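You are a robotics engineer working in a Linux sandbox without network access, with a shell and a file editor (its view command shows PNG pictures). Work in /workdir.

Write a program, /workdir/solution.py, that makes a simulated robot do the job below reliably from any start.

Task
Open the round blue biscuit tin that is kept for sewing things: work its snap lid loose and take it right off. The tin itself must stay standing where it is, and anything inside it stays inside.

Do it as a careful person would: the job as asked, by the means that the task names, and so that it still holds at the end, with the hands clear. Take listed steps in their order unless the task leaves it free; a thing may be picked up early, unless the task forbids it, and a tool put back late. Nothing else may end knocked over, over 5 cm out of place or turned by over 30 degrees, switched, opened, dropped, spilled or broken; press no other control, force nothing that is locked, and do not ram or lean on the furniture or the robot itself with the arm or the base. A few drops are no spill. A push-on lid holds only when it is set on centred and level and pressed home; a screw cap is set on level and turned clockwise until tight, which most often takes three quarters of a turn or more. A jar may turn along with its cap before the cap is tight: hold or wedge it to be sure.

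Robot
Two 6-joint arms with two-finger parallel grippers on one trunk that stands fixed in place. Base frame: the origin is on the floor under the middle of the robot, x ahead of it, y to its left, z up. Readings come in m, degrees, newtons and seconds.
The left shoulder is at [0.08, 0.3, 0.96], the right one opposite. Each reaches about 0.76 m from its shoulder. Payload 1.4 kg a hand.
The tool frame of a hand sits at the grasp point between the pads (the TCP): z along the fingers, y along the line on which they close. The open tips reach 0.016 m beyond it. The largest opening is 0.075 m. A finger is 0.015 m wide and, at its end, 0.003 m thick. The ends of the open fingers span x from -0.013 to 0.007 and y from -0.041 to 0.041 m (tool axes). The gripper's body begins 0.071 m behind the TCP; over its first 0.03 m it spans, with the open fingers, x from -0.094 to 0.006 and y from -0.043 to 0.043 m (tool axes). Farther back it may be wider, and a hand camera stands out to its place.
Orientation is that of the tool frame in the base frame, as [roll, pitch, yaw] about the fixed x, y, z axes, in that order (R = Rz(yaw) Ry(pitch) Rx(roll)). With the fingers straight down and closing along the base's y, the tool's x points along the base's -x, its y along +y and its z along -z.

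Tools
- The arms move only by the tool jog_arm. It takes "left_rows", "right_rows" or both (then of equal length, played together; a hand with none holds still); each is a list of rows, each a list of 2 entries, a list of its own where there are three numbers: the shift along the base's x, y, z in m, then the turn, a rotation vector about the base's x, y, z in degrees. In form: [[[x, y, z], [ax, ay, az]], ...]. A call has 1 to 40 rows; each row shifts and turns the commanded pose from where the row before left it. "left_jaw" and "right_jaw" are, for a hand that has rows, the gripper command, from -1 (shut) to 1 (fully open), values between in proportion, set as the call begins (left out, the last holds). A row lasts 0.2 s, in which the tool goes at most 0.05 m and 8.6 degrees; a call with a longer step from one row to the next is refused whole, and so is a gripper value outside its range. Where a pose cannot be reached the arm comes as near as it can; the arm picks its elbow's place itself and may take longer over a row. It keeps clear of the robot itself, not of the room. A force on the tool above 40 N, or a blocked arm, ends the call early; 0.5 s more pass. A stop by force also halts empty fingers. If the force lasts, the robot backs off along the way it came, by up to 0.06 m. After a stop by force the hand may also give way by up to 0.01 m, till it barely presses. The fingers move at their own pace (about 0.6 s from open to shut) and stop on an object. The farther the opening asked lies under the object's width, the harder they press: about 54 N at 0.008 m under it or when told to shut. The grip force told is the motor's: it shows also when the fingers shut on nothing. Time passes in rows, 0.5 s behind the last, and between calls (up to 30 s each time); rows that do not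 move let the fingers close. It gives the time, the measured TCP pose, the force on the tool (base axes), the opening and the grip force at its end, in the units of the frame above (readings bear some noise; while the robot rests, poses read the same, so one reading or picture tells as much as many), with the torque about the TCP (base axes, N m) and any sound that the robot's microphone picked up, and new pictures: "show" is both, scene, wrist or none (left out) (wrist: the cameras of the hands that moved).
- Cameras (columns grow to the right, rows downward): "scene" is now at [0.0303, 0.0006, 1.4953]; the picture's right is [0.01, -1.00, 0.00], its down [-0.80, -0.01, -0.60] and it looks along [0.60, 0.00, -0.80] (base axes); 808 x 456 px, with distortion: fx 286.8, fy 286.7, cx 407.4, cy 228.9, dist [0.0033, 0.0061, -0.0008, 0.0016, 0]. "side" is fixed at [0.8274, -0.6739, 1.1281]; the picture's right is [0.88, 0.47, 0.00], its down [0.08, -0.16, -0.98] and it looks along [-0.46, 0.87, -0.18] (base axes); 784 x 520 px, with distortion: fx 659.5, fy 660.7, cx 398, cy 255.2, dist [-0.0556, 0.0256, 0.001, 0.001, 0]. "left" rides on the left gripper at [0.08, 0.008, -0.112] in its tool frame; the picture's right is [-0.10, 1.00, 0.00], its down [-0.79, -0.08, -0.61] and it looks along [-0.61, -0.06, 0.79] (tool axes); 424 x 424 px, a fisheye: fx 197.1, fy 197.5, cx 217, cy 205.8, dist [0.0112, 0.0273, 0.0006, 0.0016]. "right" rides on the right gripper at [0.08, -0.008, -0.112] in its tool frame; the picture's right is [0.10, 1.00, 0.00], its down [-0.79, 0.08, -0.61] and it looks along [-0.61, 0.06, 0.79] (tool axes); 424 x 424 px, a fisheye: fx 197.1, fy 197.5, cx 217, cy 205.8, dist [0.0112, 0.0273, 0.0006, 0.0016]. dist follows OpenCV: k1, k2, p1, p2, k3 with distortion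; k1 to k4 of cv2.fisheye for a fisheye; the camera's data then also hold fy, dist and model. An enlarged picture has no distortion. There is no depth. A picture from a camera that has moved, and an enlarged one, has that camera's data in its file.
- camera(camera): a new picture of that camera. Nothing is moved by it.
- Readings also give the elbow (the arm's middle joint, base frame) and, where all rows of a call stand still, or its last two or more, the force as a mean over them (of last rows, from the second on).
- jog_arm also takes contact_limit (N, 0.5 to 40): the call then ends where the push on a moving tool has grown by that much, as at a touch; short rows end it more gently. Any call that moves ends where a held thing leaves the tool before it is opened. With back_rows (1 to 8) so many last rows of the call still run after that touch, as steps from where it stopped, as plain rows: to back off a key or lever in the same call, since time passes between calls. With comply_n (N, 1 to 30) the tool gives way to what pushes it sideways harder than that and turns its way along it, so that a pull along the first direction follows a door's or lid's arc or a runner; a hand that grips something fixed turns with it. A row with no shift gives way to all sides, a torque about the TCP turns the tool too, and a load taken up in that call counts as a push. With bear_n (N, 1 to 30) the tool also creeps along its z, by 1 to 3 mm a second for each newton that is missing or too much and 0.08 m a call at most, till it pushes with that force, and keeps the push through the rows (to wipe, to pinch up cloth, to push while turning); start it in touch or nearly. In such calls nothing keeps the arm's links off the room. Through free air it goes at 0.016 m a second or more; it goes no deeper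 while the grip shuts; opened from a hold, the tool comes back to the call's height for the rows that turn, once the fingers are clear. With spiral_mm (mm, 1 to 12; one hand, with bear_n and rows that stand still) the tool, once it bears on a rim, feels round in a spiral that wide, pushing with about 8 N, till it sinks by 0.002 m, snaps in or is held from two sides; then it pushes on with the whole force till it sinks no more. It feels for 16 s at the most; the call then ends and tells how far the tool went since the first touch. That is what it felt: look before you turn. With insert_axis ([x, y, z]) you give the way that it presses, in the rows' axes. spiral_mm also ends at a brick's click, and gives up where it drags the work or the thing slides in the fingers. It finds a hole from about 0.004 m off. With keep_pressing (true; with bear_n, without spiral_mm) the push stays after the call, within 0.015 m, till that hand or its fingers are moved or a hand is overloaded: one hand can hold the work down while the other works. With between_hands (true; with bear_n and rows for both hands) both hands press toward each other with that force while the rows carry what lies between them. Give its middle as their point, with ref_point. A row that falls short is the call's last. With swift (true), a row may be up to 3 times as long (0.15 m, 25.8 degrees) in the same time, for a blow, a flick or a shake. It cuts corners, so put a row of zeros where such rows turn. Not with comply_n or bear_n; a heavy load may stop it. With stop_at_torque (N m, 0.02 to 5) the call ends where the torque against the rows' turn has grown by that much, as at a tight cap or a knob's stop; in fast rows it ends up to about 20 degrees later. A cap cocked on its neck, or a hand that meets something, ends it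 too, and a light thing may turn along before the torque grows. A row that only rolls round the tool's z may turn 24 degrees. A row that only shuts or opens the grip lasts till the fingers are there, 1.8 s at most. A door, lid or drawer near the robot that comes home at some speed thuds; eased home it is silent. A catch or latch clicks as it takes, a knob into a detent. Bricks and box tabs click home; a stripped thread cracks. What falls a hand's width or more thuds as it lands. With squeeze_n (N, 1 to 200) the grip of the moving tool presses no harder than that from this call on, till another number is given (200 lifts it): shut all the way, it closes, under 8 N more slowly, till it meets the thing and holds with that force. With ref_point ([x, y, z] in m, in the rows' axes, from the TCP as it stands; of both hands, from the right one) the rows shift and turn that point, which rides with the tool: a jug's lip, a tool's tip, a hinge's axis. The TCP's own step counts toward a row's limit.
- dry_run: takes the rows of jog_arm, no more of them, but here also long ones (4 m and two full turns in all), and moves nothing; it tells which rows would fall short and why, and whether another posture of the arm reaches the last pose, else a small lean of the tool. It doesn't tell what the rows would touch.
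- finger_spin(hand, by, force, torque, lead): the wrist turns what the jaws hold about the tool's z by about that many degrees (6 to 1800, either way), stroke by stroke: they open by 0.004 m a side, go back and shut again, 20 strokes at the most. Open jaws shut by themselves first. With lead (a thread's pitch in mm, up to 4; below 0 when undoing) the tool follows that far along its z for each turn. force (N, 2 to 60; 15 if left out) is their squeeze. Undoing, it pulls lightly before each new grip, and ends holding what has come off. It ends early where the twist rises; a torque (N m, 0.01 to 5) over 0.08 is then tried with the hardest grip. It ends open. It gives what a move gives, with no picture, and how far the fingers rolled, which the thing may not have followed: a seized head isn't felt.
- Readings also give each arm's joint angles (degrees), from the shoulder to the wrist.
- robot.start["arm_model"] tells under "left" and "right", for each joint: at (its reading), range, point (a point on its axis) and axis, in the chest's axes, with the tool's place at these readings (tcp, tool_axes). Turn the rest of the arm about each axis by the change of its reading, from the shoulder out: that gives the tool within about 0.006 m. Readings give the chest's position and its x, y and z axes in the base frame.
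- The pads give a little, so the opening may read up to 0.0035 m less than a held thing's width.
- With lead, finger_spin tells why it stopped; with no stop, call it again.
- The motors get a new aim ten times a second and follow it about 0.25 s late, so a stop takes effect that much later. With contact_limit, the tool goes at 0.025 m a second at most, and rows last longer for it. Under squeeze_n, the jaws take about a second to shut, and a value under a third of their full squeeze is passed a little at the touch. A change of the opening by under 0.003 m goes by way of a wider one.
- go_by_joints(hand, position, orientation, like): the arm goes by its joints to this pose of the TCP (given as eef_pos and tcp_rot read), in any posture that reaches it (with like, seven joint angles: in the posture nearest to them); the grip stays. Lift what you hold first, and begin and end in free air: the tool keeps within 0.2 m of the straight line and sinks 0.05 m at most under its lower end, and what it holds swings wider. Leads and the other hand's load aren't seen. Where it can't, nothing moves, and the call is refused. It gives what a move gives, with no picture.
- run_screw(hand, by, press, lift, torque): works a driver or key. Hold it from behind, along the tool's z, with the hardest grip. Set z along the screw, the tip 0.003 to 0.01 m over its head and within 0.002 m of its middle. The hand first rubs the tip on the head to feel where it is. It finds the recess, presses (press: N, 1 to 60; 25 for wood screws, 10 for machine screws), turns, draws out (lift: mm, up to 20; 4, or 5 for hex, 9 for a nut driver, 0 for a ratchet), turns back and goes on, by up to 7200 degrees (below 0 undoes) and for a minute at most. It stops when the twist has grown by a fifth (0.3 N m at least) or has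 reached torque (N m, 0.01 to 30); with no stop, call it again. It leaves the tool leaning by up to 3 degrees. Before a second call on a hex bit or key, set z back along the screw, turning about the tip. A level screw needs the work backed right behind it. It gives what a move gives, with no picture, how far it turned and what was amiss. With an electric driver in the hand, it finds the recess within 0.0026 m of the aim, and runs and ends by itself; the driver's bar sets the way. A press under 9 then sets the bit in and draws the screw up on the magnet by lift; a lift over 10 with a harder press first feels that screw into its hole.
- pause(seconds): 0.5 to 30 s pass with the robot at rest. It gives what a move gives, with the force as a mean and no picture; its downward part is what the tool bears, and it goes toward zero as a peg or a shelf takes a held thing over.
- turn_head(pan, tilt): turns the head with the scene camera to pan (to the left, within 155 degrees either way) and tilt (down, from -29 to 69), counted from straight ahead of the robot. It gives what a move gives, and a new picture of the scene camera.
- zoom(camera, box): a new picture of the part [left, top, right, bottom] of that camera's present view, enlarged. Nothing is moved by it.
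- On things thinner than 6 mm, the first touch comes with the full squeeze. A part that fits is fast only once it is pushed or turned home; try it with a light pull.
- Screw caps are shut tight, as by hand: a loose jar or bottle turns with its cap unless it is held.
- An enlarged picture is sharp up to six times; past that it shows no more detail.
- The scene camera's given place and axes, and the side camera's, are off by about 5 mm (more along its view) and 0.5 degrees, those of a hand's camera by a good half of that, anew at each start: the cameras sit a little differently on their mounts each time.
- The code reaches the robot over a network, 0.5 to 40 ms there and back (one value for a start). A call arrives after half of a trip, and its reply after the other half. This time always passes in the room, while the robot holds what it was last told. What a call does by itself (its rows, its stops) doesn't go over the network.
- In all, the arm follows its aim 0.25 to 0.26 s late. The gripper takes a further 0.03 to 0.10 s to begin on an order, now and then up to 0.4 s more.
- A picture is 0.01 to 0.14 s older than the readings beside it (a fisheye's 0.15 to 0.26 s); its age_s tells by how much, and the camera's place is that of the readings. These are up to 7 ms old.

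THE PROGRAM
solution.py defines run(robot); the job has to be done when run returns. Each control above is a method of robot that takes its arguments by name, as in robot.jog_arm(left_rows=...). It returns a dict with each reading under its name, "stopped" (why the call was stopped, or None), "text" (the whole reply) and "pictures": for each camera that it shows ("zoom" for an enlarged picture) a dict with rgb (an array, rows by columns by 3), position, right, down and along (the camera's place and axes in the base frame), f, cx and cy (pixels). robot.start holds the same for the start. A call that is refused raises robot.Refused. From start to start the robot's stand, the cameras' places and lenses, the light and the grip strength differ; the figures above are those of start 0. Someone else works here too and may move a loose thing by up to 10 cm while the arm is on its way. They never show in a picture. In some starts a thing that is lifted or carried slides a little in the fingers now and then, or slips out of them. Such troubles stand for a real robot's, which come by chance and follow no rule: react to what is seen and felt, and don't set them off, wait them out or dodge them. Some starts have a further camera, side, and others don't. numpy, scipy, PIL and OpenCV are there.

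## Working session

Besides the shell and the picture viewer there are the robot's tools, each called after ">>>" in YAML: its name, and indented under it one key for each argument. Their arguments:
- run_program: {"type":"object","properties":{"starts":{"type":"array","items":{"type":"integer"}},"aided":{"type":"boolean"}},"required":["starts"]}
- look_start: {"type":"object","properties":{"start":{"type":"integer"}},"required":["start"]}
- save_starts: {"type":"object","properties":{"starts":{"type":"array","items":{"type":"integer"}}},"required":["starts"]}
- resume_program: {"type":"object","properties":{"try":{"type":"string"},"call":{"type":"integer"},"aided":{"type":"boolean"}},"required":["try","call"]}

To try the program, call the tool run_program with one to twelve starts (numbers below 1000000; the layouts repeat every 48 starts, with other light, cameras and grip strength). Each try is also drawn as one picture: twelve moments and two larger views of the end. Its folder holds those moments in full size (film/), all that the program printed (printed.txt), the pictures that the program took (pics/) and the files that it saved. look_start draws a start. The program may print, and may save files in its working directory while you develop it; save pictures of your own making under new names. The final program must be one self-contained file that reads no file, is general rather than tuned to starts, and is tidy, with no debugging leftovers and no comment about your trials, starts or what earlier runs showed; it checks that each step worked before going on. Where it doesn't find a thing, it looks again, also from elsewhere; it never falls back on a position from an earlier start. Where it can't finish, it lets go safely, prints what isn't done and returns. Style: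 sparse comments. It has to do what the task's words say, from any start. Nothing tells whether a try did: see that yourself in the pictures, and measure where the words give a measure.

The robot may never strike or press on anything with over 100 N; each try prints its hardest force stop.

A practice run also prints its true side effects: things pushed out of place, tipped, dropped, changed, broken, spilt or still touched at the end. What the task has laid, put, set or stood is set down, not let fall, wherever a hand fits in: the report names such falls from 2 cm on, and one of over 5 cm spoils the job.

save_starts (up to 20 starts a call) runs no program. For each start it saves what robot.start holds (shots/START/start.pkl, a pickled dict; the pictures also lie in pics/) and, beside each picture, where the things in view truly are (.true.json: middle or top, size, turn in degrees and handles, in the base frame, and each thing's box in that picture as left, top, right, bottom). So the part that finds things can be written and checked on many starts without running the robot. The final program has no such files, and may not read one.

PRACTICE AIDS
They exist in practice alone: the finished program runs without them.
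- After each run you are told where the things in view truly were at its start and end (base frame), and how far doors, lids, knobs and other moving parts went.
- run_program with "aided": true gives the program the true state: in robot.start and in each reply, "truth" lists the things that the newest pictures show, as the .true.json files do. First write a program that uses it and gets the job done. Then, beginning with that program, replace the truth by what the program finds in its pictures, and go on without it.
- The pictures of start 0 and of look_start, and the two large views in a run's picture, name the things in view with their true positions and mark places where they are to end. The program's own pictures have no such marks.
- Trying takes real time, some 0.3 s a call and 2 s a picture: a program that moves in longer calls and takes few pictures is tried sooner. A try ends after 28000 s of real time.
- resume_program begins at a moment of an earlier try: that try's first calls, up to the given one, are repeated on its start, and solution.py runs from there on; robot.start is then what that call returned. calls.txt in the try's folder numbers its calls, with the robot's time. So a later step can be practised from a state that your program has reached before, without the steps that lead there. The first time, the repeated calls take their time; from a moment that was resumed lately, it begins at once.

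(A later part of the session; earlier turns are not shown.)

```bash
cd /workdir; cat > /tmp/list.py <<'E'
import json,pickle,numpy as np
from PIL import Image
for i in range(48):
    d=json.load(open(f'shots/{i}/pics/000_scene.true.json'))['things']
    s=pickle.load(open(f'shots/{i}/start.pkl','rb'))
    t={x['name']:x for x in d}
    p=s['pictures']
    print(i,t['biscuit tin']['centre'],t['biscuit tin']['size'],t['biscuit tin']['yaw'],t['lid']['size'],[n for n in t if n not in('biscuit tin','lid')],s['head pan, tilt'],list(p),np.round(p['scene']['position'],3),p['scene']['f'],s['left_eef_pos'],s['chest position'])
ims=[Image.open(f'shots/{i}/pics/000_scene.png').resize((404,228)) for i in range(24)]
W=Image.new('RGB',(404*4,228*6))
for i,m in enumerate(ims): W.paste(m,(404*(i%4),228*(i//4)))
W.save('/tmp/m.png')
E
python3 /tmp/list.py
```

```text
0 [0.608, 0.0, 0.842] [0.196, 0.196, 0.085] -45.0 [0.202, 0.202, 0.034] ['clothes brush', 'curved ruler'] [0.4, 53.0] ['scene', 'right', 'left', 'side'] [3.000e-02 1.000e-03 1.495e+00] 286.8 [0.3971, 0.298, 0.8849] [0.0, -0.0, 0.9598]
1 [0.679, -0.071, 0.842] [0.196, 0.196, 0.085] -45.0 [0.202, 0.202, 0.034] ['clothes brush', 'curved ruler'] [-2.1, 57.4] ['scene', 'right', 'left', 'side'] [ 0.025 -0.003  1.49 ] 287.2 [0.3991, 0.2976, 0.8851] [0.0, -0.0001, 0.96]
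2 [0.643, -0.035, 0.842] [0.196, 0.196, 0.085] -45.0 [0.202, 0.202, 0.034] ['clothes brush', 'curved ruler'] [0.5, 45.0] ['scene', 'right', 'left', 'side'] [3.800e-02 1.000e-03 1.506e+00] 360.5 [0.3983, 0.3028, 0.886] [0.0001, -0.0, 0.96]
3 [0.714, 0.035, 0.842] [0.196, 0.196, 0.085] -45.0 [0.202, 0.202, 0.034] ['clothes brush', 'curved ruler'] [-13.4, 45.1] ['scene', 'right', 'left', 'side'] [ 0.035 -0.02   1.506] 326.7 [0.3967, 0.3025, 0.8854] [0.0001, -0.0001, 0.9599]
4 [0.679, 0.0, 0.842] [0.196, 0.196, 0.085] -45.0 [0.202, 0.202, 0.034] ['clothes brush', 'curved ruler'] [17.7, 39.3] ['scene', 'right', 'left', 'side'] [0.038 0.027 1.515] 278.3 [0.3969, 0.2971, 0.8855] [-0.0001, -0.0, 0.9601]
5 [0.608, 0.0, 0.842] [0.196, 0.196, 0.085] -45.0 [0.202, 0.202, 0.034] ['clothes brush', 'curved ruler'] [8.1, 55.1] ['scene', 'right', 'left', 'side'] [0.027 0.01  1.493] 300.5 [0.3967, 0.3011, 0.8847] [-0.0002, 0.0001, 0.96]
6 [0.679, -0.071, 0.842] [0.196, 0.196, 0.085] -45.0 [0.202, 0.202, 0.034] ['clothes brush', 'curved ruler'] [13.9, 38.3] ['scene', 'right', 'left', 'side'] [0.04  0.021 1.517] 277.2 [0.3986, 0.3001, 0.8851] [-0.0001, 0.0, 0.9601]
7 [0.643, -0.035, 0.842] [0.196, 0.196, 0.085] -45.0 [0.202, 0.202, 0.034] ['clothes brush', 'curved ruler'] [-1.0, 62.1] ['scene', 'right', 'left', 'side'] [ 2.000e-02 -1.000e-03  1.484e+00] 276.3 [0.3977, 0.2994, 0.885] [-0.0, -0.0001, 0.96]
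8 [0.714, 0.035, 0.842] [0.196, 0.196, 0.085] -45.0 [0.202, 0.202, 0.034] ['clothes brush', 'curved ruler'] [-15.6, 49.9] ['scene', 'right', 'left', 'side'] [ 0.03  -0.021  1.5  ] 360.2 [0.3987, 0.3033, 0.886] [0.0, -0.0002, 0.96]
9 [0.679, 0.0, 0.842] [0.196, 0.196, 0.085] -45.0 [0.202, 0.202, 0.034] ['clothes brush', 'curved ruler'] [-2.3, 37.3] ['scene', 'right', 'left', 'side'] [ 0.044 -0.004  1.518] 287.8 [0.3931, 0.2996, 0.8906] [-0.0001, -0.0, 0.96]
10 [0.608, 0.0, 0.842] [0.196, 0.196, 0.085] -45.0 [0.202, 0.202, 0.034] ['clothes brush', 'curved ruler'] [-14.5, 57.5] ['scene', 'right', 'left', 'side'] [ 0.023 -0.018  1.49 ] 300.0 [0.3985, 0.3003, 0.8848] [0.0001, 0.0001, 0.9599]
11 [0.679, -0.071, 0.842] [0.196, 0.196, 0.085] -45.0 [0.202, 0.202, 0.034] ['clothes brush', 'curved ruler'] [14.9, 55.9] ['scene', 'right', 'left', 'side'] [0.025 0.019 1.492] 307.2 [0.3974, 0.298, 0.8845] [-0.0002, -0.0, 0.96]
12 [0.643, -0.035, 0.842] [0.196, 0.196, 0.085] -45.0 [0.202, 0.202, 0.034] ['clothes brush', 'curved ruler'] [14.2, 45.0] ['scene', 'right', 'left', 'side'] [0.035 0.021 1.506] 304.4 [0.397, 0.2986, 0.8855] [0.0, -0.0, 0.9599]
13 [0.714, 0.035, 0.842] [0.196, 0.196, 0.085] -45.0 [0.202, 0.202, 0.034] ['clothes brush', 'curved ruler'] [5.1, 43.7] ['scene', 'right', 'left', 'side'] [0.039 0.008 1.508] 348.4 [0.3981, 0.298, 0.8858] [-0.0001, -0.0001, 0.9599]
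14 [0.679, 0.0, 0.842] [0.196, 0.196, 0.085] -45.0 [0.202, 0.202, 0.034] ['clothes brush', 'curved ruler'] [21.7, 50.2] ['scene', 'right', 'left', 'side'] [0.028 0.029 1.499] 315.7 [0.3943, 0.2998, 0.8876] [-0.0002, 0.0001, 0.9602]
15 [0.608, 0.0, 0.842] [0.196, 0.196, 0.085] -45.0 [0.202, 0.202, 0.034] ['clothes brush', 'curved ruler'] [-9.8, 50.5] ['scene', 'right', 'left', 'side'] [ 0.032 -0.013  1.499] 307.6 [0.3964, 0.2997, 0.8935] [-0.0, -0.0, 0.96]
16 [0.679, -0.071, 0.842] [0.196, 0.196, 0.085] -45.0 [0.202, 0.202, 0.034] ['clothes brush', 'curved ruler'] [-28.3, 55.4] ['scene', 'right', 'left', 'side'] [ 0.019 -0.035  1.492] 289.8 [0.3972, 0.3014, 0.885] [-0.0, -0.0001, 0.9601]
17 [0.643, -0.035, 0.842] [0.196, 0.196, 0.085] -45.0 [0.202, 0.202, 0.034] ['clothes brush', 'curved ruler'] [-5.9, 55.3] ['scene', 'right', 'left', 'side'] [ 0.027 -0.008  1.492] 348.2 [0.3974, 0.3032, 0.8858] [0.0001, 0.0002, 0.9599]
18 [0.714, 0.035, 0.842] [0.196, 0.196, 0.085] -45.0 [0.202, 0.202, 0.034] ['clothes brush', 'curved ruler'] [-6.6, 49.5] ['scene', 'right', 'left', 'side'] [ 0.033 -0.009  1.5  ] 329.3 [0.3985, 0.3013, 0.8859] [-0.0, 0.0001, 0.9601]
19 [0.679, 0.0, 0.842] [0.196, 0.196, 0.085] -45.0 [0.202, 0.202, 0.034] ['clothes brush', 'curved ruler'] [20.0, 41.5] ['scene', 'right', 'left', 'side'] [0.036 0.03  1.512] 312.9 [0.3977, 0.2988, 0.8846] [0.0, 0.0002, 0.9599]
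20 [0.608, 0.0, 0.842] [0.196, 0.196, 0.085] -45.0 [0.202, 0.202, 0.034] ['clothes brush', 'curved ruler'] [10.0, 47.7] ['scene', 'right', 'left', 'side'] [0.034 0.014 1.503] 353.5 [0.3973, 0.3007, 0.8849] [-0.0, -0.0002, 0.96]
21 [0.679, -0.071, 0.842] [0.196, 0.196, 0.085] -45.0 [0.202, 0.202, 0.034] ['clothes brush', 'curved ruler'] [17.6, 43.5] ['scene', 'right', 'left', 'side'] [0.035 0.026 1.509] 366.7 [0.3978, 0.3015, 0.8852] [0.0001, 0.0, 0.96]
22 [0.643, -0.035, 0.842] [0.196, 0.196, 0.085] -45.0 [0.202, 0.202, 0.034] ['clothes brush', 'curved ruler'] [-19.7, 49.3] ['scene', 'right', 'left', 'side'] [ 0.029 -0.027  1.5  ] 289.8 [0.3975, 0.2988, 0.885] [0.0001, -0.0001, 0.9601]
23 [0.714, 0.035, 0.842] [0.196, 0.196, 0.085] -45.0 [0.202, 0.202, 0.034] ['clothes brush', 'curved ruler'] [22.9, 52.0] ['scene', 'right', 'left', 'side'] [0.025 0.03  1.497] 329.4 [0.3966, 0.3006, 0.8854] [-0.0, -0.0001, 0.9599]
24 [0.679, 0.0, 0.842] [0.196, 0.196, 0.085] -45.0 [0.202, 0.202, 0.034] ['clothes brush', 'curved ruler'] [-0.7, 47.7] ['scene', 'right', 'left', 'side'] [ 3.600e-02 -1.000e-03  1.503e+00] 288.8 [0.3982, 0.2978, 0.8867] [-0.0001, -0.0001, 0.9601]
25 [0.679, -0.071, 0.842] [0.196, 0.196, 0.085] -45.0 [0.202, 0.202, 0.034] ['clothes brush', 'curved ruler'] [10.1, 52.4] ['scene', 'right', 'left', 'side'] [0.03  0.014 1.496] 322.3 [0.3988, 0.3024, 0.8873] [-0.0003, -0.0002, 0.96]
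26 [0.643, -0.035, 0.842] [0.196, 0.196, 0.085] -45.0 [0.202, 0.202, 0.034] ['clothes brush', 'curved ruler'] [21.2, 46.0] ['scene', 'right', 'left', 'side'] [0.031 0.03  1.505] 296.9 [0.3972, 0.3012, 0.8852] [0.0, -0.0001, 0.96]
27 [0.714, 0.035, 0.842] [0.196, 0.196, 0.085] -45.0 [0.202, 0.202, 0.034] ['clothes brush', 'curved ruler'] [-14.4, 55.4] ['scene', 'right', 'left', 'side'] [ 0.025 -0.018  1.492] 347.9 [0.3975, 0.3031, 0.8852] [0.0001, 0.0001, 0.9601]
28 [0.679, 0.0, 0.842] [0.196, 0.196, 0.085] -45.0 [0.202, 0.202, 0.034] ['clothes brush', 'curved ruler'] [-7.9, 39.0] ['scene', 'right', 'left', 'side'] [ 0.042 -0.012  1.516] 308.6 [0.3977, 0.2983, 0.8853] [-0.0001, -0.0, 0.9599]
29 [0.643, -0.035, 0.842] [0.196, 0.196, 0.085] -45.0 [0.202, 0.202, 0.034] ['clothes brush', 'curved ruler'] [-6.2, 48.9] ['scene', 'right', 'left', 'side'] [ 0.034 -0.009  1.501] 367.8 [0.3984, 0.3005, 0.8841] [-0.0, 0.0001, 0.9601]
30 [0.714, 0.035, 0.842] [0.196, 0.196, 0.085] -45.0 [0.202, 0.202, 0.034] ['clothes brush', 'curved ruler'] [29.7, 42.0] ['scene', 'right', 'left', 'side'] [0.029 0.043 1.511] 331.4 [0.398, 0.2991, 0.8857] [0.0001, 0.0001, 0.9602]
31 [0.679, 0.0, 0.842] [0.196, 0.196, 0.085] -45.0 [0.202, 0.202, 0.034] ['clothes brush', 'curved ruler'] [23.0, 54.0] ['scene', 'right', 'left', 'side'] [0.023 0.029 1.494] 309.7 [0.3983, 0.2997, 0.8852] [0.0001, 0.0001, 0.96]
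32 [0.643, -0.035, 0.842] [0.196, 0.196, 0.085] -45.0 [0.202, 0.202, 0.034] ['clothes brush', 'curved ruler'] [-22.2, 40.3] ['scene', 'right', 'left', 'side'] [ 0.035 -0.033  1.514] 281.1 [0.3971, 0.2974, 0.8849] [0.0, -0.0, 0.96]
33 [0.714, 0.035, 0.842] [0.196, 0.196, 0.085] -45.0 [0.202, 0.202, 0.034] ['clothes brush', 'curved ruler'] [-12.4, 36.9] ['scene', 'right', 'left', 'side'] [ 0.042 -0.019  1.519] 351.2 [0.3973, 0.2996, 0.8855] [0.0001, 0.0, 0.96]
34 [0.679, 0.0, 0.842] [0.196, 0.196, 0.085] -45.0 [0.202, 0.202, 0.034] ['clothes brush', 'curved ruler'] [-4.6, 53.4] ['scene', 'right', 'left', 'side'] [ 0.03  -0.006  1.495] 314.7 [0.3976, 0.2994, 0.8857] [0.0, 0.0001, 0.9599]
35 [0.643, -0.035, 0.842] [0.196, 0.196, 0.085] -45.0 [0.202, 0.202, 0.034] ['clothes brush', 'curved ruler'] [-14.4, 39.6] ['scene', 'right', 'left', 'side'] [ 0.039 -0.022  1.515] 328.0 [0.3986, 0.2975, 0.8863] [-0.0001, 0.0, 0.96]
36 [0.714, 0.035, 0.842] [0.196, 0.196, 0.085] -45.0 [0.202, 0.202, 0.034] ['clothes brush', 'curved ruler'] [-1.7, 58.3] ['scene', 'right', 'left', 'side'] [ 0.024 -0.002  1.488] 285.3 [0.399, 0.2998, 0.8853] [0.0001, -0.0001, 0.9599]
37 [0.679, 0.0, 0.842] [0.196, 0.196, 0.085] -45.0 [0.202, 0.202, 0.034] ['clothes brush', 'curved ruler'] [-19.9, 59.9] ['scene', 'right', 'left', 'side'] [ 0.018 -0.023  1.487] 299.1 [0.3983, 0.3029, 0.8894] [-0.0001, -0.0001, 0.9601]
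38 [0.643, -0.035, 0.842] [0.196, 0.196, 0.085] -45.0 [0.202, 0.202, 0.034] ['clothes brush', 'curved ruler'] [16.8, 60.9] ['scene', 'right', 'left', 'side'] [0.018 0.02  1.485] 274.0 [0.3939, 0.2995, 0.889] [0.0001, 0.0, 0.9599]
39 [0.714, 0.035, 0.842] [0.196, 0.196, 0.085] -45.0 [0.202, 0.202, 0.034] ['clothes brush', 'curved ruler'] [12.3, 51.5] ['scene', 'right', 'left', 'side'] [0.03  0.017 1.497] 301.5 [0.3987, 0.303, 0.8855] [-0.0, 0.0001, 0.96]
40 [0.679, 0.0, 0.842] [0.196, 0.196, 0.085] -45.0 [0.202, 0.202, 0.034] ['clothes brush', 'curved ruler'] [-19.2, 40.4] ['scene', 'right', 'left', 'side'] [ 0.037 -0.029  1.513] 334.9 [0.3977, 0.3026, 0.8844] [0.0001, 0.0, 0.96]
41 [0.714, 0.035, 0.842] [0.196, 0.196, 0.085] -45.0 [0.202, 0.202, 0.034] ['clothes brush', 'curved ruler'] [13.5, 39.6] ['scene', 'right', 'left', 'side'] [0.04  0.021 1.515] 307.7 [0.3938, 0.3001, 0.8916] [-0.0, 0.0, 0.9601]
42 [0.679, 0.0, 0.842] [0.196, 0.196, 0.085] -45.0 [0.202, 0.202, 0.034] ['clothes brush', 'curved ruler'] [14.4, 59.4] ['scene', 'right', 'left', 'side'] [0.021 0.017 1.487] 290.4 [0.3963, 0.3026, 0.8858] [-0.0001, -0.0, 0.9598]
43 [0.714, 0.035, 0.842] [0.196, 0.196, 0.085] -45.0 [0.202, 0.202, 0.034] ['clothes brush', 'curved ruler'] [-5.7, 37.7] ['scene', 'right', 'left', 'side'] [ 0.043 -0.009  1.518] 307.7 [0.3969, 0.2981, 0.8861] [0.0001, -0.0001, 0.96]
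44 [0.679, 0.0, 0.842] [0.196, 0.196, 0.085] -45.0 [0.202, 0.202, 0.034] ['clothes brush', 'curved ruler'] [-8.1, 60.5] ['scene', 'right', 'left', 'side'] [ 0.021 -0.01   1.486] 285.8 [0.3987, 0.3007, 0.8843] [-0.0001, -0.0, 0.9601]
45 [0.679, 0.0, 0.842] [0.196, 0.196, 0.085] -45.0 [0.202, 0.202, 0.034] ['clothes brush', 'curved ruler'] [16.4, 57.2] ['scene', 'right', 'left', 'side'] [0.023 0.02  1.49 ] 374.4 [0.3936, 0.2987, 0.8901] [-0.0001, -0.0001, 0.9599]
46 [0.679, 0.0, 0.842] [0.196, 0.196, 0.085] -45.0 [0.202, 0.202, 0.034] ['clothes brush', 'curved ruler'] [-28.1, 45.0] ['scene', 'right', 'left', 'side'] [ 0.028 -0.04   1.507] 324.4 [0.3987, 0.3009, 0.8847] [0.0001, 0.0002, 0.9599]
47 [0.679, 0.0, 0.842] [0.196, 0.196, 0.085] -45.0 [0.202, 0.202, 0.034] ['clothes brush', 'curved ruler'] [-20.4, 50.6] ['scene', 'right', 'left', 'side'] [ 0.028 -0.027  1.499] 296.2 [0.3964, 0.2996, 0.8852] [0.0002, -0.0, 0.96]
```

View /tmp/m.png

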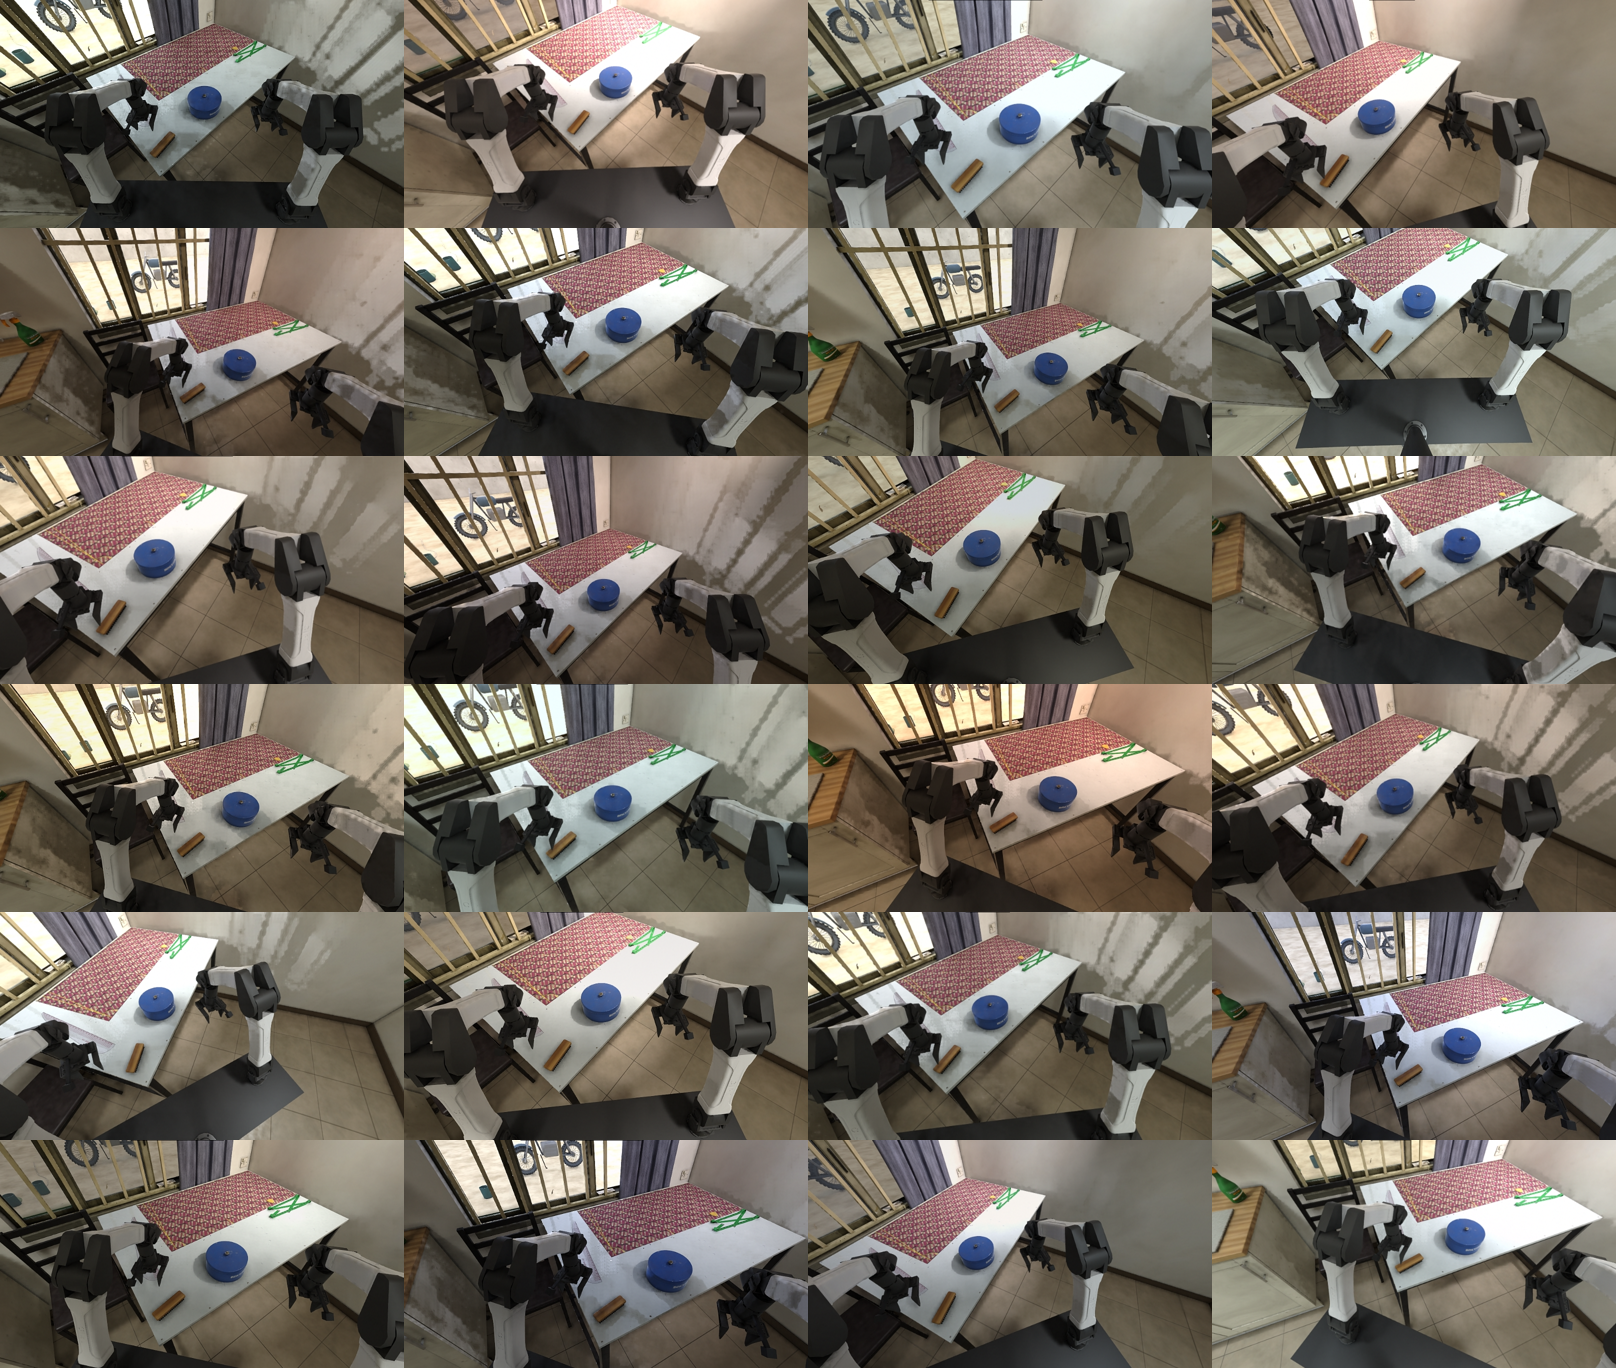

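```bash
cd /workdir; cat > solution.py <<'E'
def run(robot):
    r = robot.zoom(camera="scene", box=[360, 160, 460, 250])
    print({k: v for k, v in r["pictures"]["zoom"].items() if k != "rgb"}, r["pictures"]["zoom"]["rgb"].shape)
    r = robot.zoom(camera="side", box=[400, 310, 620, 490])
    r = robot.zoom(camera="side", box=[460, 325, 560, 400])
    r = robot.zoom(camera="side", box=[40, 150, 330, 480])
    r = robot.zoom(camera="side", box=[360, 130, 560, 320])
    print(r["text"])
    print(robot.start.get("truth"))
    print([m for m in dir(robot) if not m.startswith("_")])
E
```

```text
(no output)
```

>>> run_program:
  starts: [0]
  aided: true

```text
start 0: the program ran to its end; ended at 0 s after 5 calls; force stops 0; side effects: none; picture: runs/004_start0/film.png
truly, at the start (base frame, m): biscuit tin middle [0.608, 0.0, 0.842], turned -45.0 degrees; clothes brush middle [0.343, 0.209, 0.816], turned -33.0 degrees; curved ruler middle [0.672, 0.497, 0.801], turned -52.0 degrees; lid middle [0.608, 0.0, 0.888], turned -45.0 degrees
truly, at the end (base frame, m): biscuit tin middle [0.608, 0.0, 0.842], turned -45.0 degrees; clothes brush middle [0.343, 0.209, 0.816], turned -33.0 degrees; curved ruler middle [0.672, 0.497, 0.801], turned -52.0 degrees; lid middle [0.608, 0.0, 0.888], turned -45.0 degrees
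{'position': array([3.0300e-02, 6.0000e-04, 1.4953e+00]), 'right': array([ 0.0078, -1.    ,  0.    ]), 'down': array([-0.7987, -0.0063, -0.6016]), 'along': array([ 0.6016,  0.0047, -0.7988]), 'f': 1451.3, 'cx': 390.9, 'cy': 348.4, 'age_s': 0.076} (455, 808, 3)
2.73 times; it has an f, cx and cy of its own
[{'name': 'biscuit tin', 'centre': [0.608, 0.0, 0.842], 'size': [0.196, 0.196, 0.085], 'yaw': -45.0, 'tilt': 0, 'foot_top_z': [0.8, 0.885]}, {'name': 'clothes brush', 'centre': [0.343, 0.209, 0.816], 'size': [0.15, 0.042, 0.032], 'yaw': -33.0, 'tilt': 0, 'foot_top_z': [0.8, 0.832]}, {'name': 'curved ruler', 'centre': [0.672, 0.497, 0.801], 'size': [0.082, 0.56, 0.002], 'yaw': -52.0, 'tilt': 0, 'foot_top_z': [0.8, 0.802]}, {'name': 'lid', 'centre': [0.608, 0.0, 0.888], 'size': [0.202, 0.202, 0.034], 'yaw': -45.0, 'tilt': 0, 'foot_top_z': [0.871, 0.905], 'handles': [[0.608, 0.0, 0.9]]}]
['Refused', 'start']
```

```bash
cd /workdir; ls -R runs/004_start0; cat runs/004_start0/calls.txt; python3 -c "
from PIL import Image
import glob
fs=sorted(glob.glob('runs/004_start0/pics/*zoom*.png'))
ims=[Image.open(f) for f in fs]
W=Image.new('RGB',(1616,1560))
for i,m in enumerate(ims): W.paste(m,(808*(i%2),520*(i//2)))
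W.save('/tmp/m.png')"
```

```text
runs/004_start0:
calls.txt
film
film.png
pics
printed.txt
solution.py

runs/004_start0/film:
00_0s.png
01_0s.png
02_0s.png
03_0s.png
04_0s.png
05_0s.png
06_0s.png
07_0s.png
08_0s.png
09_0s.png
10_0s.png
11_0s.png

runs/004_start0/pics:
000_left.json
000_left.png
000_right.json
000_right.png
000_scene.json
000_scene.png
000_side.json
000_side.png
001_zoom.json
001_zoom.png
002_zoom.json
002_zoom.png
003_zoom.json
003_zoom.png
004_zoom.json
004_zoom.png
005_zoom.json
005_zoom.png
1 0.0 s zoom
2 0.1 s zoom
3 0.1 s zoom
4 0.1 s zoom
5 0.1 s zoom
```

View /tmp/m.png

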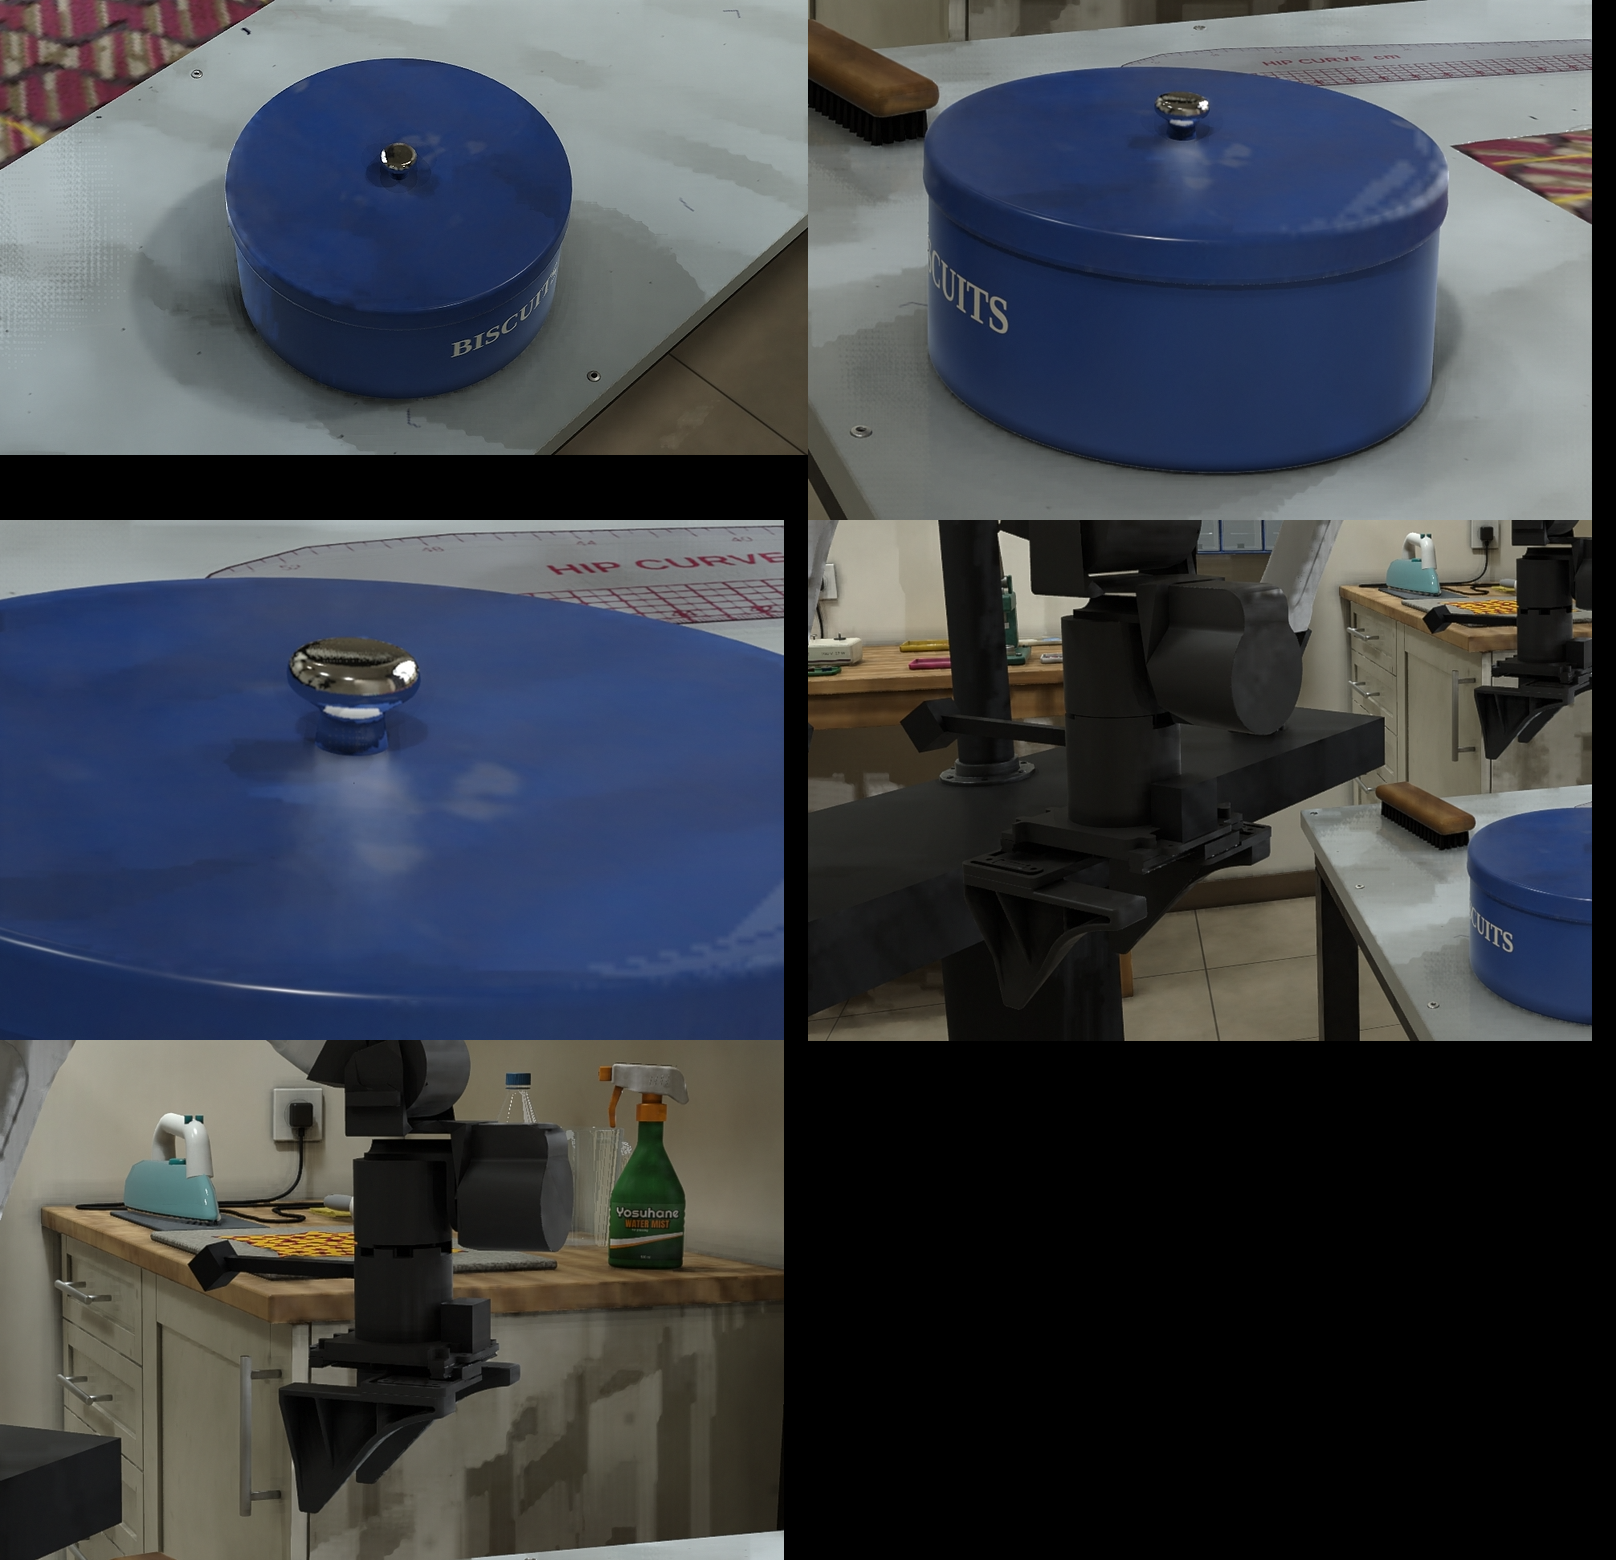

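```bash
mkdir -p /workdir/dev; cd /workdir; cat > dev/kin.py <<'E'
import numpy as np, pickle
from scipy.spatial.transform import Rotation as Rot
from scipy.optimize import least_squares
class Arm:
    def __init__(s, start, side):
        m=start['arm_model'][side]
        s.at=np.array(m['at']); s.rng=np.array(m['range']); s.pt=np.array(m['point'])+np.array(start['chest position']); s.ax=np.array(m['axis'])
        s.tcp=np.array(m['tcp'])+np.array(start['chest position']); s.R=np.array(m['tool_axes']).T
        s.idx=[i for i in range(7) if np.linalg.norm(s.ax[i])>.5]
    def fk(s,q,full=False):
        R=np.eye(3);t=np.zeros(3);pts=[];axs=[]
        for k,i in enumerate(s.idx):
            pts.append(R@s.pt[i]+t);axs.append(R@s.ax[i])
            r=Rot.from_rotvec(s.ax[i]/np.linalg.norm(s.ax[i])*np.radians(q[k]-s.at[i])).as_matrix()
            t=t+R@(s.pt[i]-r@s.pt[i]);R=R@r
        if full: return R@s.tcp+t,R@s.R,np.array(pts),np.array(axs)
        return R@s.tcp+t,R@s.R
    def ik(s,p,R,q0=None):
        lo,hi=s.rng[s.idx].T
        q0=s.at[s.idx] if q0 is None else q0
        def f(q):
            a,b=s.fk(q); return np.r_[a-p,.2*Rot.from_matrix(b@R.T).as_rotvec()]
        r=least_squares(f,np.clip(q0,lo+.01,hi-.01),bounds=(lo,hi),x_scale=50)
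        return r.x,np.linalg.norm(r.fun)
def pose(az,pitch,roll=0):
    "az: heading of fingers; pitch: from vertical; roll about tool z"
    R0=np.diag([-1.,1,-1])
    return Rot.from_euler('z',az,degrees=True).as_matrix()@Rot.from_euler('y',-pitch,degrees=True).as_matrix()@R0@Rot.from_euler('z',roll,degrees=True).as_matrix()
if __name__=='__main__':
    st=pickle.load(open('shots/0/start.pkl','rb'))
    for c in [(0.608,0),(0.679,-0.071),(0.643,-.035),(.714,.035),(.679,0)]:
        for side,y in(('left',.3),('right',-.3)):
            A=Arm(st,side)
            az=np.degrees(np.arctan2(c[1]-y,c[0]-.06))
            out=[]
            for roll in (0,90):
              for pit in range(10,100,5):
                q,e=A.ik(np.array([*c,.897]),pose(az,pit,roll))
                if e<1e-3: out.append((roll,pit,np.round(q).astype(int).tolist())); break
            print(c,side,round(np.hypot(c[0]-.06,c[1]-y),3),out)
E
python3 dev/kin.py
```

```text
(0.608, 0) left 0.625 [(0, 40, [29, 62, 36, 42, 90, 0]), (90, 30, [33, 63, 35, 52, 92, -86])]
(0.608, 0) right 0.625 [(0, 40, [29, 62, 36, 42, 90, 0]), (90, 30, [24, 63, 35, 52, 88, 86])]
(0.679, -0.071) left 0.722 [(0, 65, [31, 71, 33, 10, 90, 0]), (90, 55, [35, 74, 28, 22, 94, -88])]
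(0.679, -0.071) right 0.66 [(0, 50, [20, 61, 42, 26, 90, 0]), (90, 40, [16, 63, 40, 37, 87, 87])]
(0.643, -0.035) left 0.672 [(0, 50, [30, 69, 28, 33, 90, 0]), (90, 40, [34, 71, 24, 45, 93, -87])]
(0.643, -0.035) right 0.64 [(0, 45, [24, 60, 42, 33, 90, 0]), (90, 35, [20, 62, 40, 43, 87, 86])]
(0.714, 0.035) left 0.706 [(0, 60, [22, 70, 33, 17, 90, 0]), (90, 50, [26, 72, 29, 29, 93, -87])]
(0.714, 0.035) right 0.735 [(0, 70, [27, 73, 35, 2, 90, 0]), (90, 60, [23, 76, 29, 15, 86, 88])]
(0.679, 0) left 0.688 [(0, 55, [26, 68, 34, 24, 90, 0]), (90, 45, [30, 70, 30, 35, 93, -87])]
(0.679, 0) right 0.688 [(0, 55, [26, 68, 34, 24, 90, 0]), (90, 45, [21, 70, 30, 35, 87, 87])]
```

```bash
cd /workdir; cat > dev/lib.py <<'E'
import numpy as np, cv2, pickle
from scipy.spatial.transform import Rotation as Rot

def pose(az,pitch,roll=0):
    R0=np.diag([-1.,1,-1])
    return Rot.from_euler('z',az,degrees=True).as_matrix()@Rot.from_euler('y',-pitch,degrees=True).as_matrix()@R0@Rot.from_euler('z',roll,degrees=True).as_matrix()

class Bot:
    def __init__(s,robot):
        s.robot=robot; s.r=robot.start; s.truth=robot.start.get('truth')
    def call(s,name,**k):
        r=getattr(s.robot,name)(**k)
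        if 'left_eef_pos' in r: s.r=r
        if r.get('truth'): s.truth=r['truth']
        return r
    def p(s,h): return np.array(s.r[h+'_eef_pos'])
    def R(s,h): return Rot.from_euler('xyz',s.r[h+'_tcp_rot'],degrees=True).as_matrix()
    def rows(s,d,rv=(0,0,0),step=.03,turn=6,n=None):
        d=np.array(d,float); rv=np.array(rv,float)
        n=n or int(max(1,np.ceil(np.linalg.norm(d)/step),np.ceil(np.linalg.norm(rv)/turn)))
        return [[(d/n).tolist(),(rv/n).tolist()]]*n
    def delta(s,h,p,R=None):
        rv=np.zeros(3) if R is None else np.degrees(Rot.from_matrix(R@s.R(h).T).as_rotvec())
        return np.array(p)-s.p(h),rv
    def jog(s,h,d,rv=(0,0,0),step=.03,turn=6,jaw=None,n=None,**k):
        k[h+'_rows']=s.rows(d,rv,step,turn,n)
        if jaw is not None: k[h+'_jaw']=jaw
        r=s.call('jog_arm',**k)
        if r['stopped']: print('   stopped:',r['stopped'])
        return r
    def goto(s,h,p,R=None,**k):
        d,rv=s.delta(h,p,R)
        return s.jog(h,d,rv,**k)
    def say(s,tag,*hs):
        for h in hs:
            r=s.r
            print(tag,h,r[h+'_eef_pos'],r[h+'_tcp_rot'],'F',r[h+'_force'],'T',r[h+'_wrist_torque'],'o',r[h+'_opening'],r[h+'_grasp_force'],[l for l in r['text'].split('\n') if 'sound' in l.lower() or 'hear' in l.lower()] or '')
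    def things(s):
        s.call('camera',camera='scene')
        t={x['name']:x for x in s.truth}
        print('     ',*[(n,t[n]['centre'],t[n]['tilt'],t[n]['foot_top_z']) for n in('biscuit tin','lid') if n in t])
        return t
    def side(s,c,half=.17):
        P=s.robot.start['pictures']['side'] if 'pictures' in s.robot.start and 'side' in s.robot.start['pictures'] else None
        if P is None:
            P=s.call('camera',camera='side')['pictures']['side']
        d=np.array(c)-P['position']; z=d@P['along']
        u=P['cx']+P['f']*(d@P['right'])/z; v=P['cy']+P['f']*(d@P['down'])/z; w=P['f']*half/z
        box=[int(max(0,u-w)),int(max(0,v-w*.66)),int(min(783,u+w)),int(min(519,v+w*.66))]
        return s.call('zoom',camera='side',box=box)
E
cat > dev/e1.py <<'E'
def run(robot):
    b=Bot(robot); h='left'
    t={x['name']:x for x in b.truth}
    k=np.array(t['lid']['handles'][0])
    az=np.degrees(np.arctan2(k[1]-.3,k[0]-.06)); R=pose(az,52)
    fw=np.array([np.cos(np.radians(az)),np.sin(np.radians(az)),0])
    b.jog(h,[0,0,.08])
    pre=k-.06*fw+[0,0,.06]
    b.goto(h,pre,R); b.say('pre',h)
    r=b.goto(h,pre,R,show='wrist'); b.say('pre',h); print(r['text'])
    b.goto(h,k+[0,0,.02],R,step=.01); b.say('over',h)
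    b.goto(h,k+[0,0,.02],R,step=.01,show='wrist'); b.say('over',h); b.side(k)
    b.goto(h,k+[0,0,.003],R,step=.005,show='wrist'); b.say('at',h); b.side(k,.08)
    b.jog(h,[0,0,0],n=6,jaw=-1,show='wrist'); b.say('shut',h); b.side(k,.08); b.things()
    for i in range(8):
        r=b.jog(h,[0,0,.005],n=2); b.say('up',h); b.things()
        if i%2: b.side(k)
    print(r['text'])
E
cat > dev/mk.sh <<'E'
#!/bin/bash
cd /workdir; cat dev/lib.py "$@" > solution.py
E
cat > dev/mont.py <<'E'
import sys,glob
from PIL import Image, ImageDraw
# mont.py cols width files...
cols=int(sys.argv[1]); w=int(sys.argv[2]); fs=sys.argv[3:]
ims=[Image.open(f).convert('RGB') for f in fs]
ims=[m.resize((w,int(m.height*w/m.width)),Image.LANCZOS) for m in ims]
rows=[ims[i:i+cols] for i in range(0,len(ims),cols)]
W=Image.new('RGB',(w*cols,sum(max(m.height for m in r) for r in rows)))
y=0;k=0
for r in rows:
    for i,m in enumerate(r):
        ImageDraw.Draw(m).text((3,3),'/'.join(fs[k].split('/')[-3::2]),fill=(255,255,0));k+=1
        W.paste(m,(w*i,y))
    y+=max(m.height for m in r)
W.save('/tmp/m.png')
E
chmod +x dev/mk.sh; dev/mk.sh dev/e1.py
```

```text
(no output)
```

>>> run_program:
  starts: [0]
  aided: true

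```text
start 0: the program ran to its end; ended at 19 s after 31 calls; force stops 0; side effects: trim tin/cap is still touched; picture: runs/005_start0/film.png
truly, at the start (base frame, m): biscuit tin middle [0.608, 0.0, 0.842], turned -45.0 degrees; clothes brush middle [0.343, 0.209, 0.816], turned -33.0 degrees; curved ruler middle [0.672, 0.497, 0.801], turned -52.0 degrees; lid middle [0.608, 0.0, 0.888], turned -45.0 degrees
truly, at the end (base frame, m): biscuit tin middle [0.608, 0.0, 0.842], turned -45.0 degrees; lid middle [0.605, 0.001, 0.905], turned -45.0 degrees; pattern weight middle [0.569, 0.01, 0.823], turned -45.0 degrees; pattern weight middle [0.636, 0.028, 0.823], turned -45.0 degrees; clothes brush middle [0.343, 0.209, 0.816], turned -33.0 degrees
.5, -0.1] T [-0.02, -0.06, -0.04] o 0.0201 54.0 
      ('biscuit tin', [0.608, 0.0, 0.842], 0, [0.8, 0.885]) ('lid', [0.608, 0.0, 0.888], 0, [0.871, 0.905])
up left [0.6087, 0.0004, 0.9065] [179.4, 51.5, 150.9] F [-7.1, 3.2, -3.0] T [-0.07, -0.06, -0.06] o 0.0201 54.2 ['heard: pop']
      ('biscuit tin', [0.608, 0.0, 0.842], 0, [0.8, 0.885]) ('lid', [0.607, 0.0, 0.888], 0, [0.87, 0.905])
up left [0.6088, 0.0006, 0.9102] [179.4, 51.3, 150.9] F [-2.1, 1.4, -2.4] T [-0.08, -0.07, -0.05] o 0.0201 54.3 
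      ('biscuit tin', [0.608, 0.0, 0.842], 0, [0.8, 0.885]) ('lid', [0.607, 0.0, 0.891], 0, [0.874, 0.909])
up left [0.6089, 0.0006, 0.9124] [179.4, 51.1, 150.9] F [-3.8, 2.1, -3.7] T [-0.08, -0.09, -0.06] o 0.0201 54.2 
      ('biscuit tin', [0.608, 0.0, 0.842], 0, [0.8, 0.885]) ('lid', [0.607, 0.0, 0.893], 1, [0.875, 0.911])
up left [0.6087, 0.0005, 0.9157] [179.4, 51.1, 150.9] F [5.2, -1.8, -1.6] T [-0.06, -0.04, -0.07] o 0.0201 54.0 
      ('biscuit tin', [0.608, 0.0, 0.842], 0, [0.8, 0.885]) ('lid', [0.607, 0.0, 0.896], 1, [0.878, 0.914])
up left [0.6089, 0.0008, 0.919] [179.4, 50.8, 150.9] F [-2.9, 2.3, -3.1] T [-0.08, -0.13, -0.02] o 0.0201 54.1 
      ('biscuit tin', [0.608, 0.0, 0.842], 0, [0.8, 0.885]) ('lid', [0.607, 0.0, 0.9], 1, [0.881, 0.918])
up left [0.6085, 0.0014, 0.9236] [179.4, 50.4, 150.9] F [7.4, -3.6, -0.9] T [-0.01, -0.06, 0.0] o 0.0201 53.7 
      ('biscuit tin', [0.608, 0.0, 0.842], 0, [0.8, 0.885]) ('lid', [0.606, 0.001, 0.904], 1, [0.884, 0.924])
up left [0.6075, 0.0015, 0.9242] [179.4, 50.1, 150.9] F [-1.1, 0.7, -4.4] T [-0.06, -0.13, -0.05] o 0.0201 53.7 
      ('biscuit tin', [0.608, 0.0, 0.842], 0, [0.8, 0.885]) ('lid', [0.605, 0.001, 0.905], 2, [0.884, 0.925])
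time_s: 18.7
left_eef_pos: [0.6075, 0.0015, 0.9242]
left_tcp_rot: [179.4, 50.1, 150.9]
left_force: [-1.1, 0.7, -4.4]
left_wrist_torque: [-0.06, -0.13, -0.05]
left_opening: 0.0201
left_grasp_force: 53.7
left_joint angles: [28.7, 48.1, 0.0, 61.2, 20.7, 90.2, -0.3]
left_elbow: [0.2513, 0.1934, 1.1342]
right_eef_pos: [0.3979, -0.2997, 0.8845]
right_tcp_rot: [-179.6, 0.2, -179.4]
right_force: [-0.5, -0.2, 0.1]
right_wrist_torque: [0.04, 0.0, 0.02]
right_opening: 0.0751
right_grasp_force: 0.0
right_joint angles: [0.3, 26.8, 0.0, 93.3, 59.8, 90.4, -0.3]
right_elbow: [0.2001, -0.2985, 1.1967]
left joints allow a turn about the tool's z of: [120.0, -120.0]
chest position: [0.0, -0.0, 0.9598]
chest axes: [[1.0, 0.0, 0.0], [0.0, 1.0, 0.0], [0.0, 0.0, 1.0]]
head pan, tilt: [0.4, 53.0]
```

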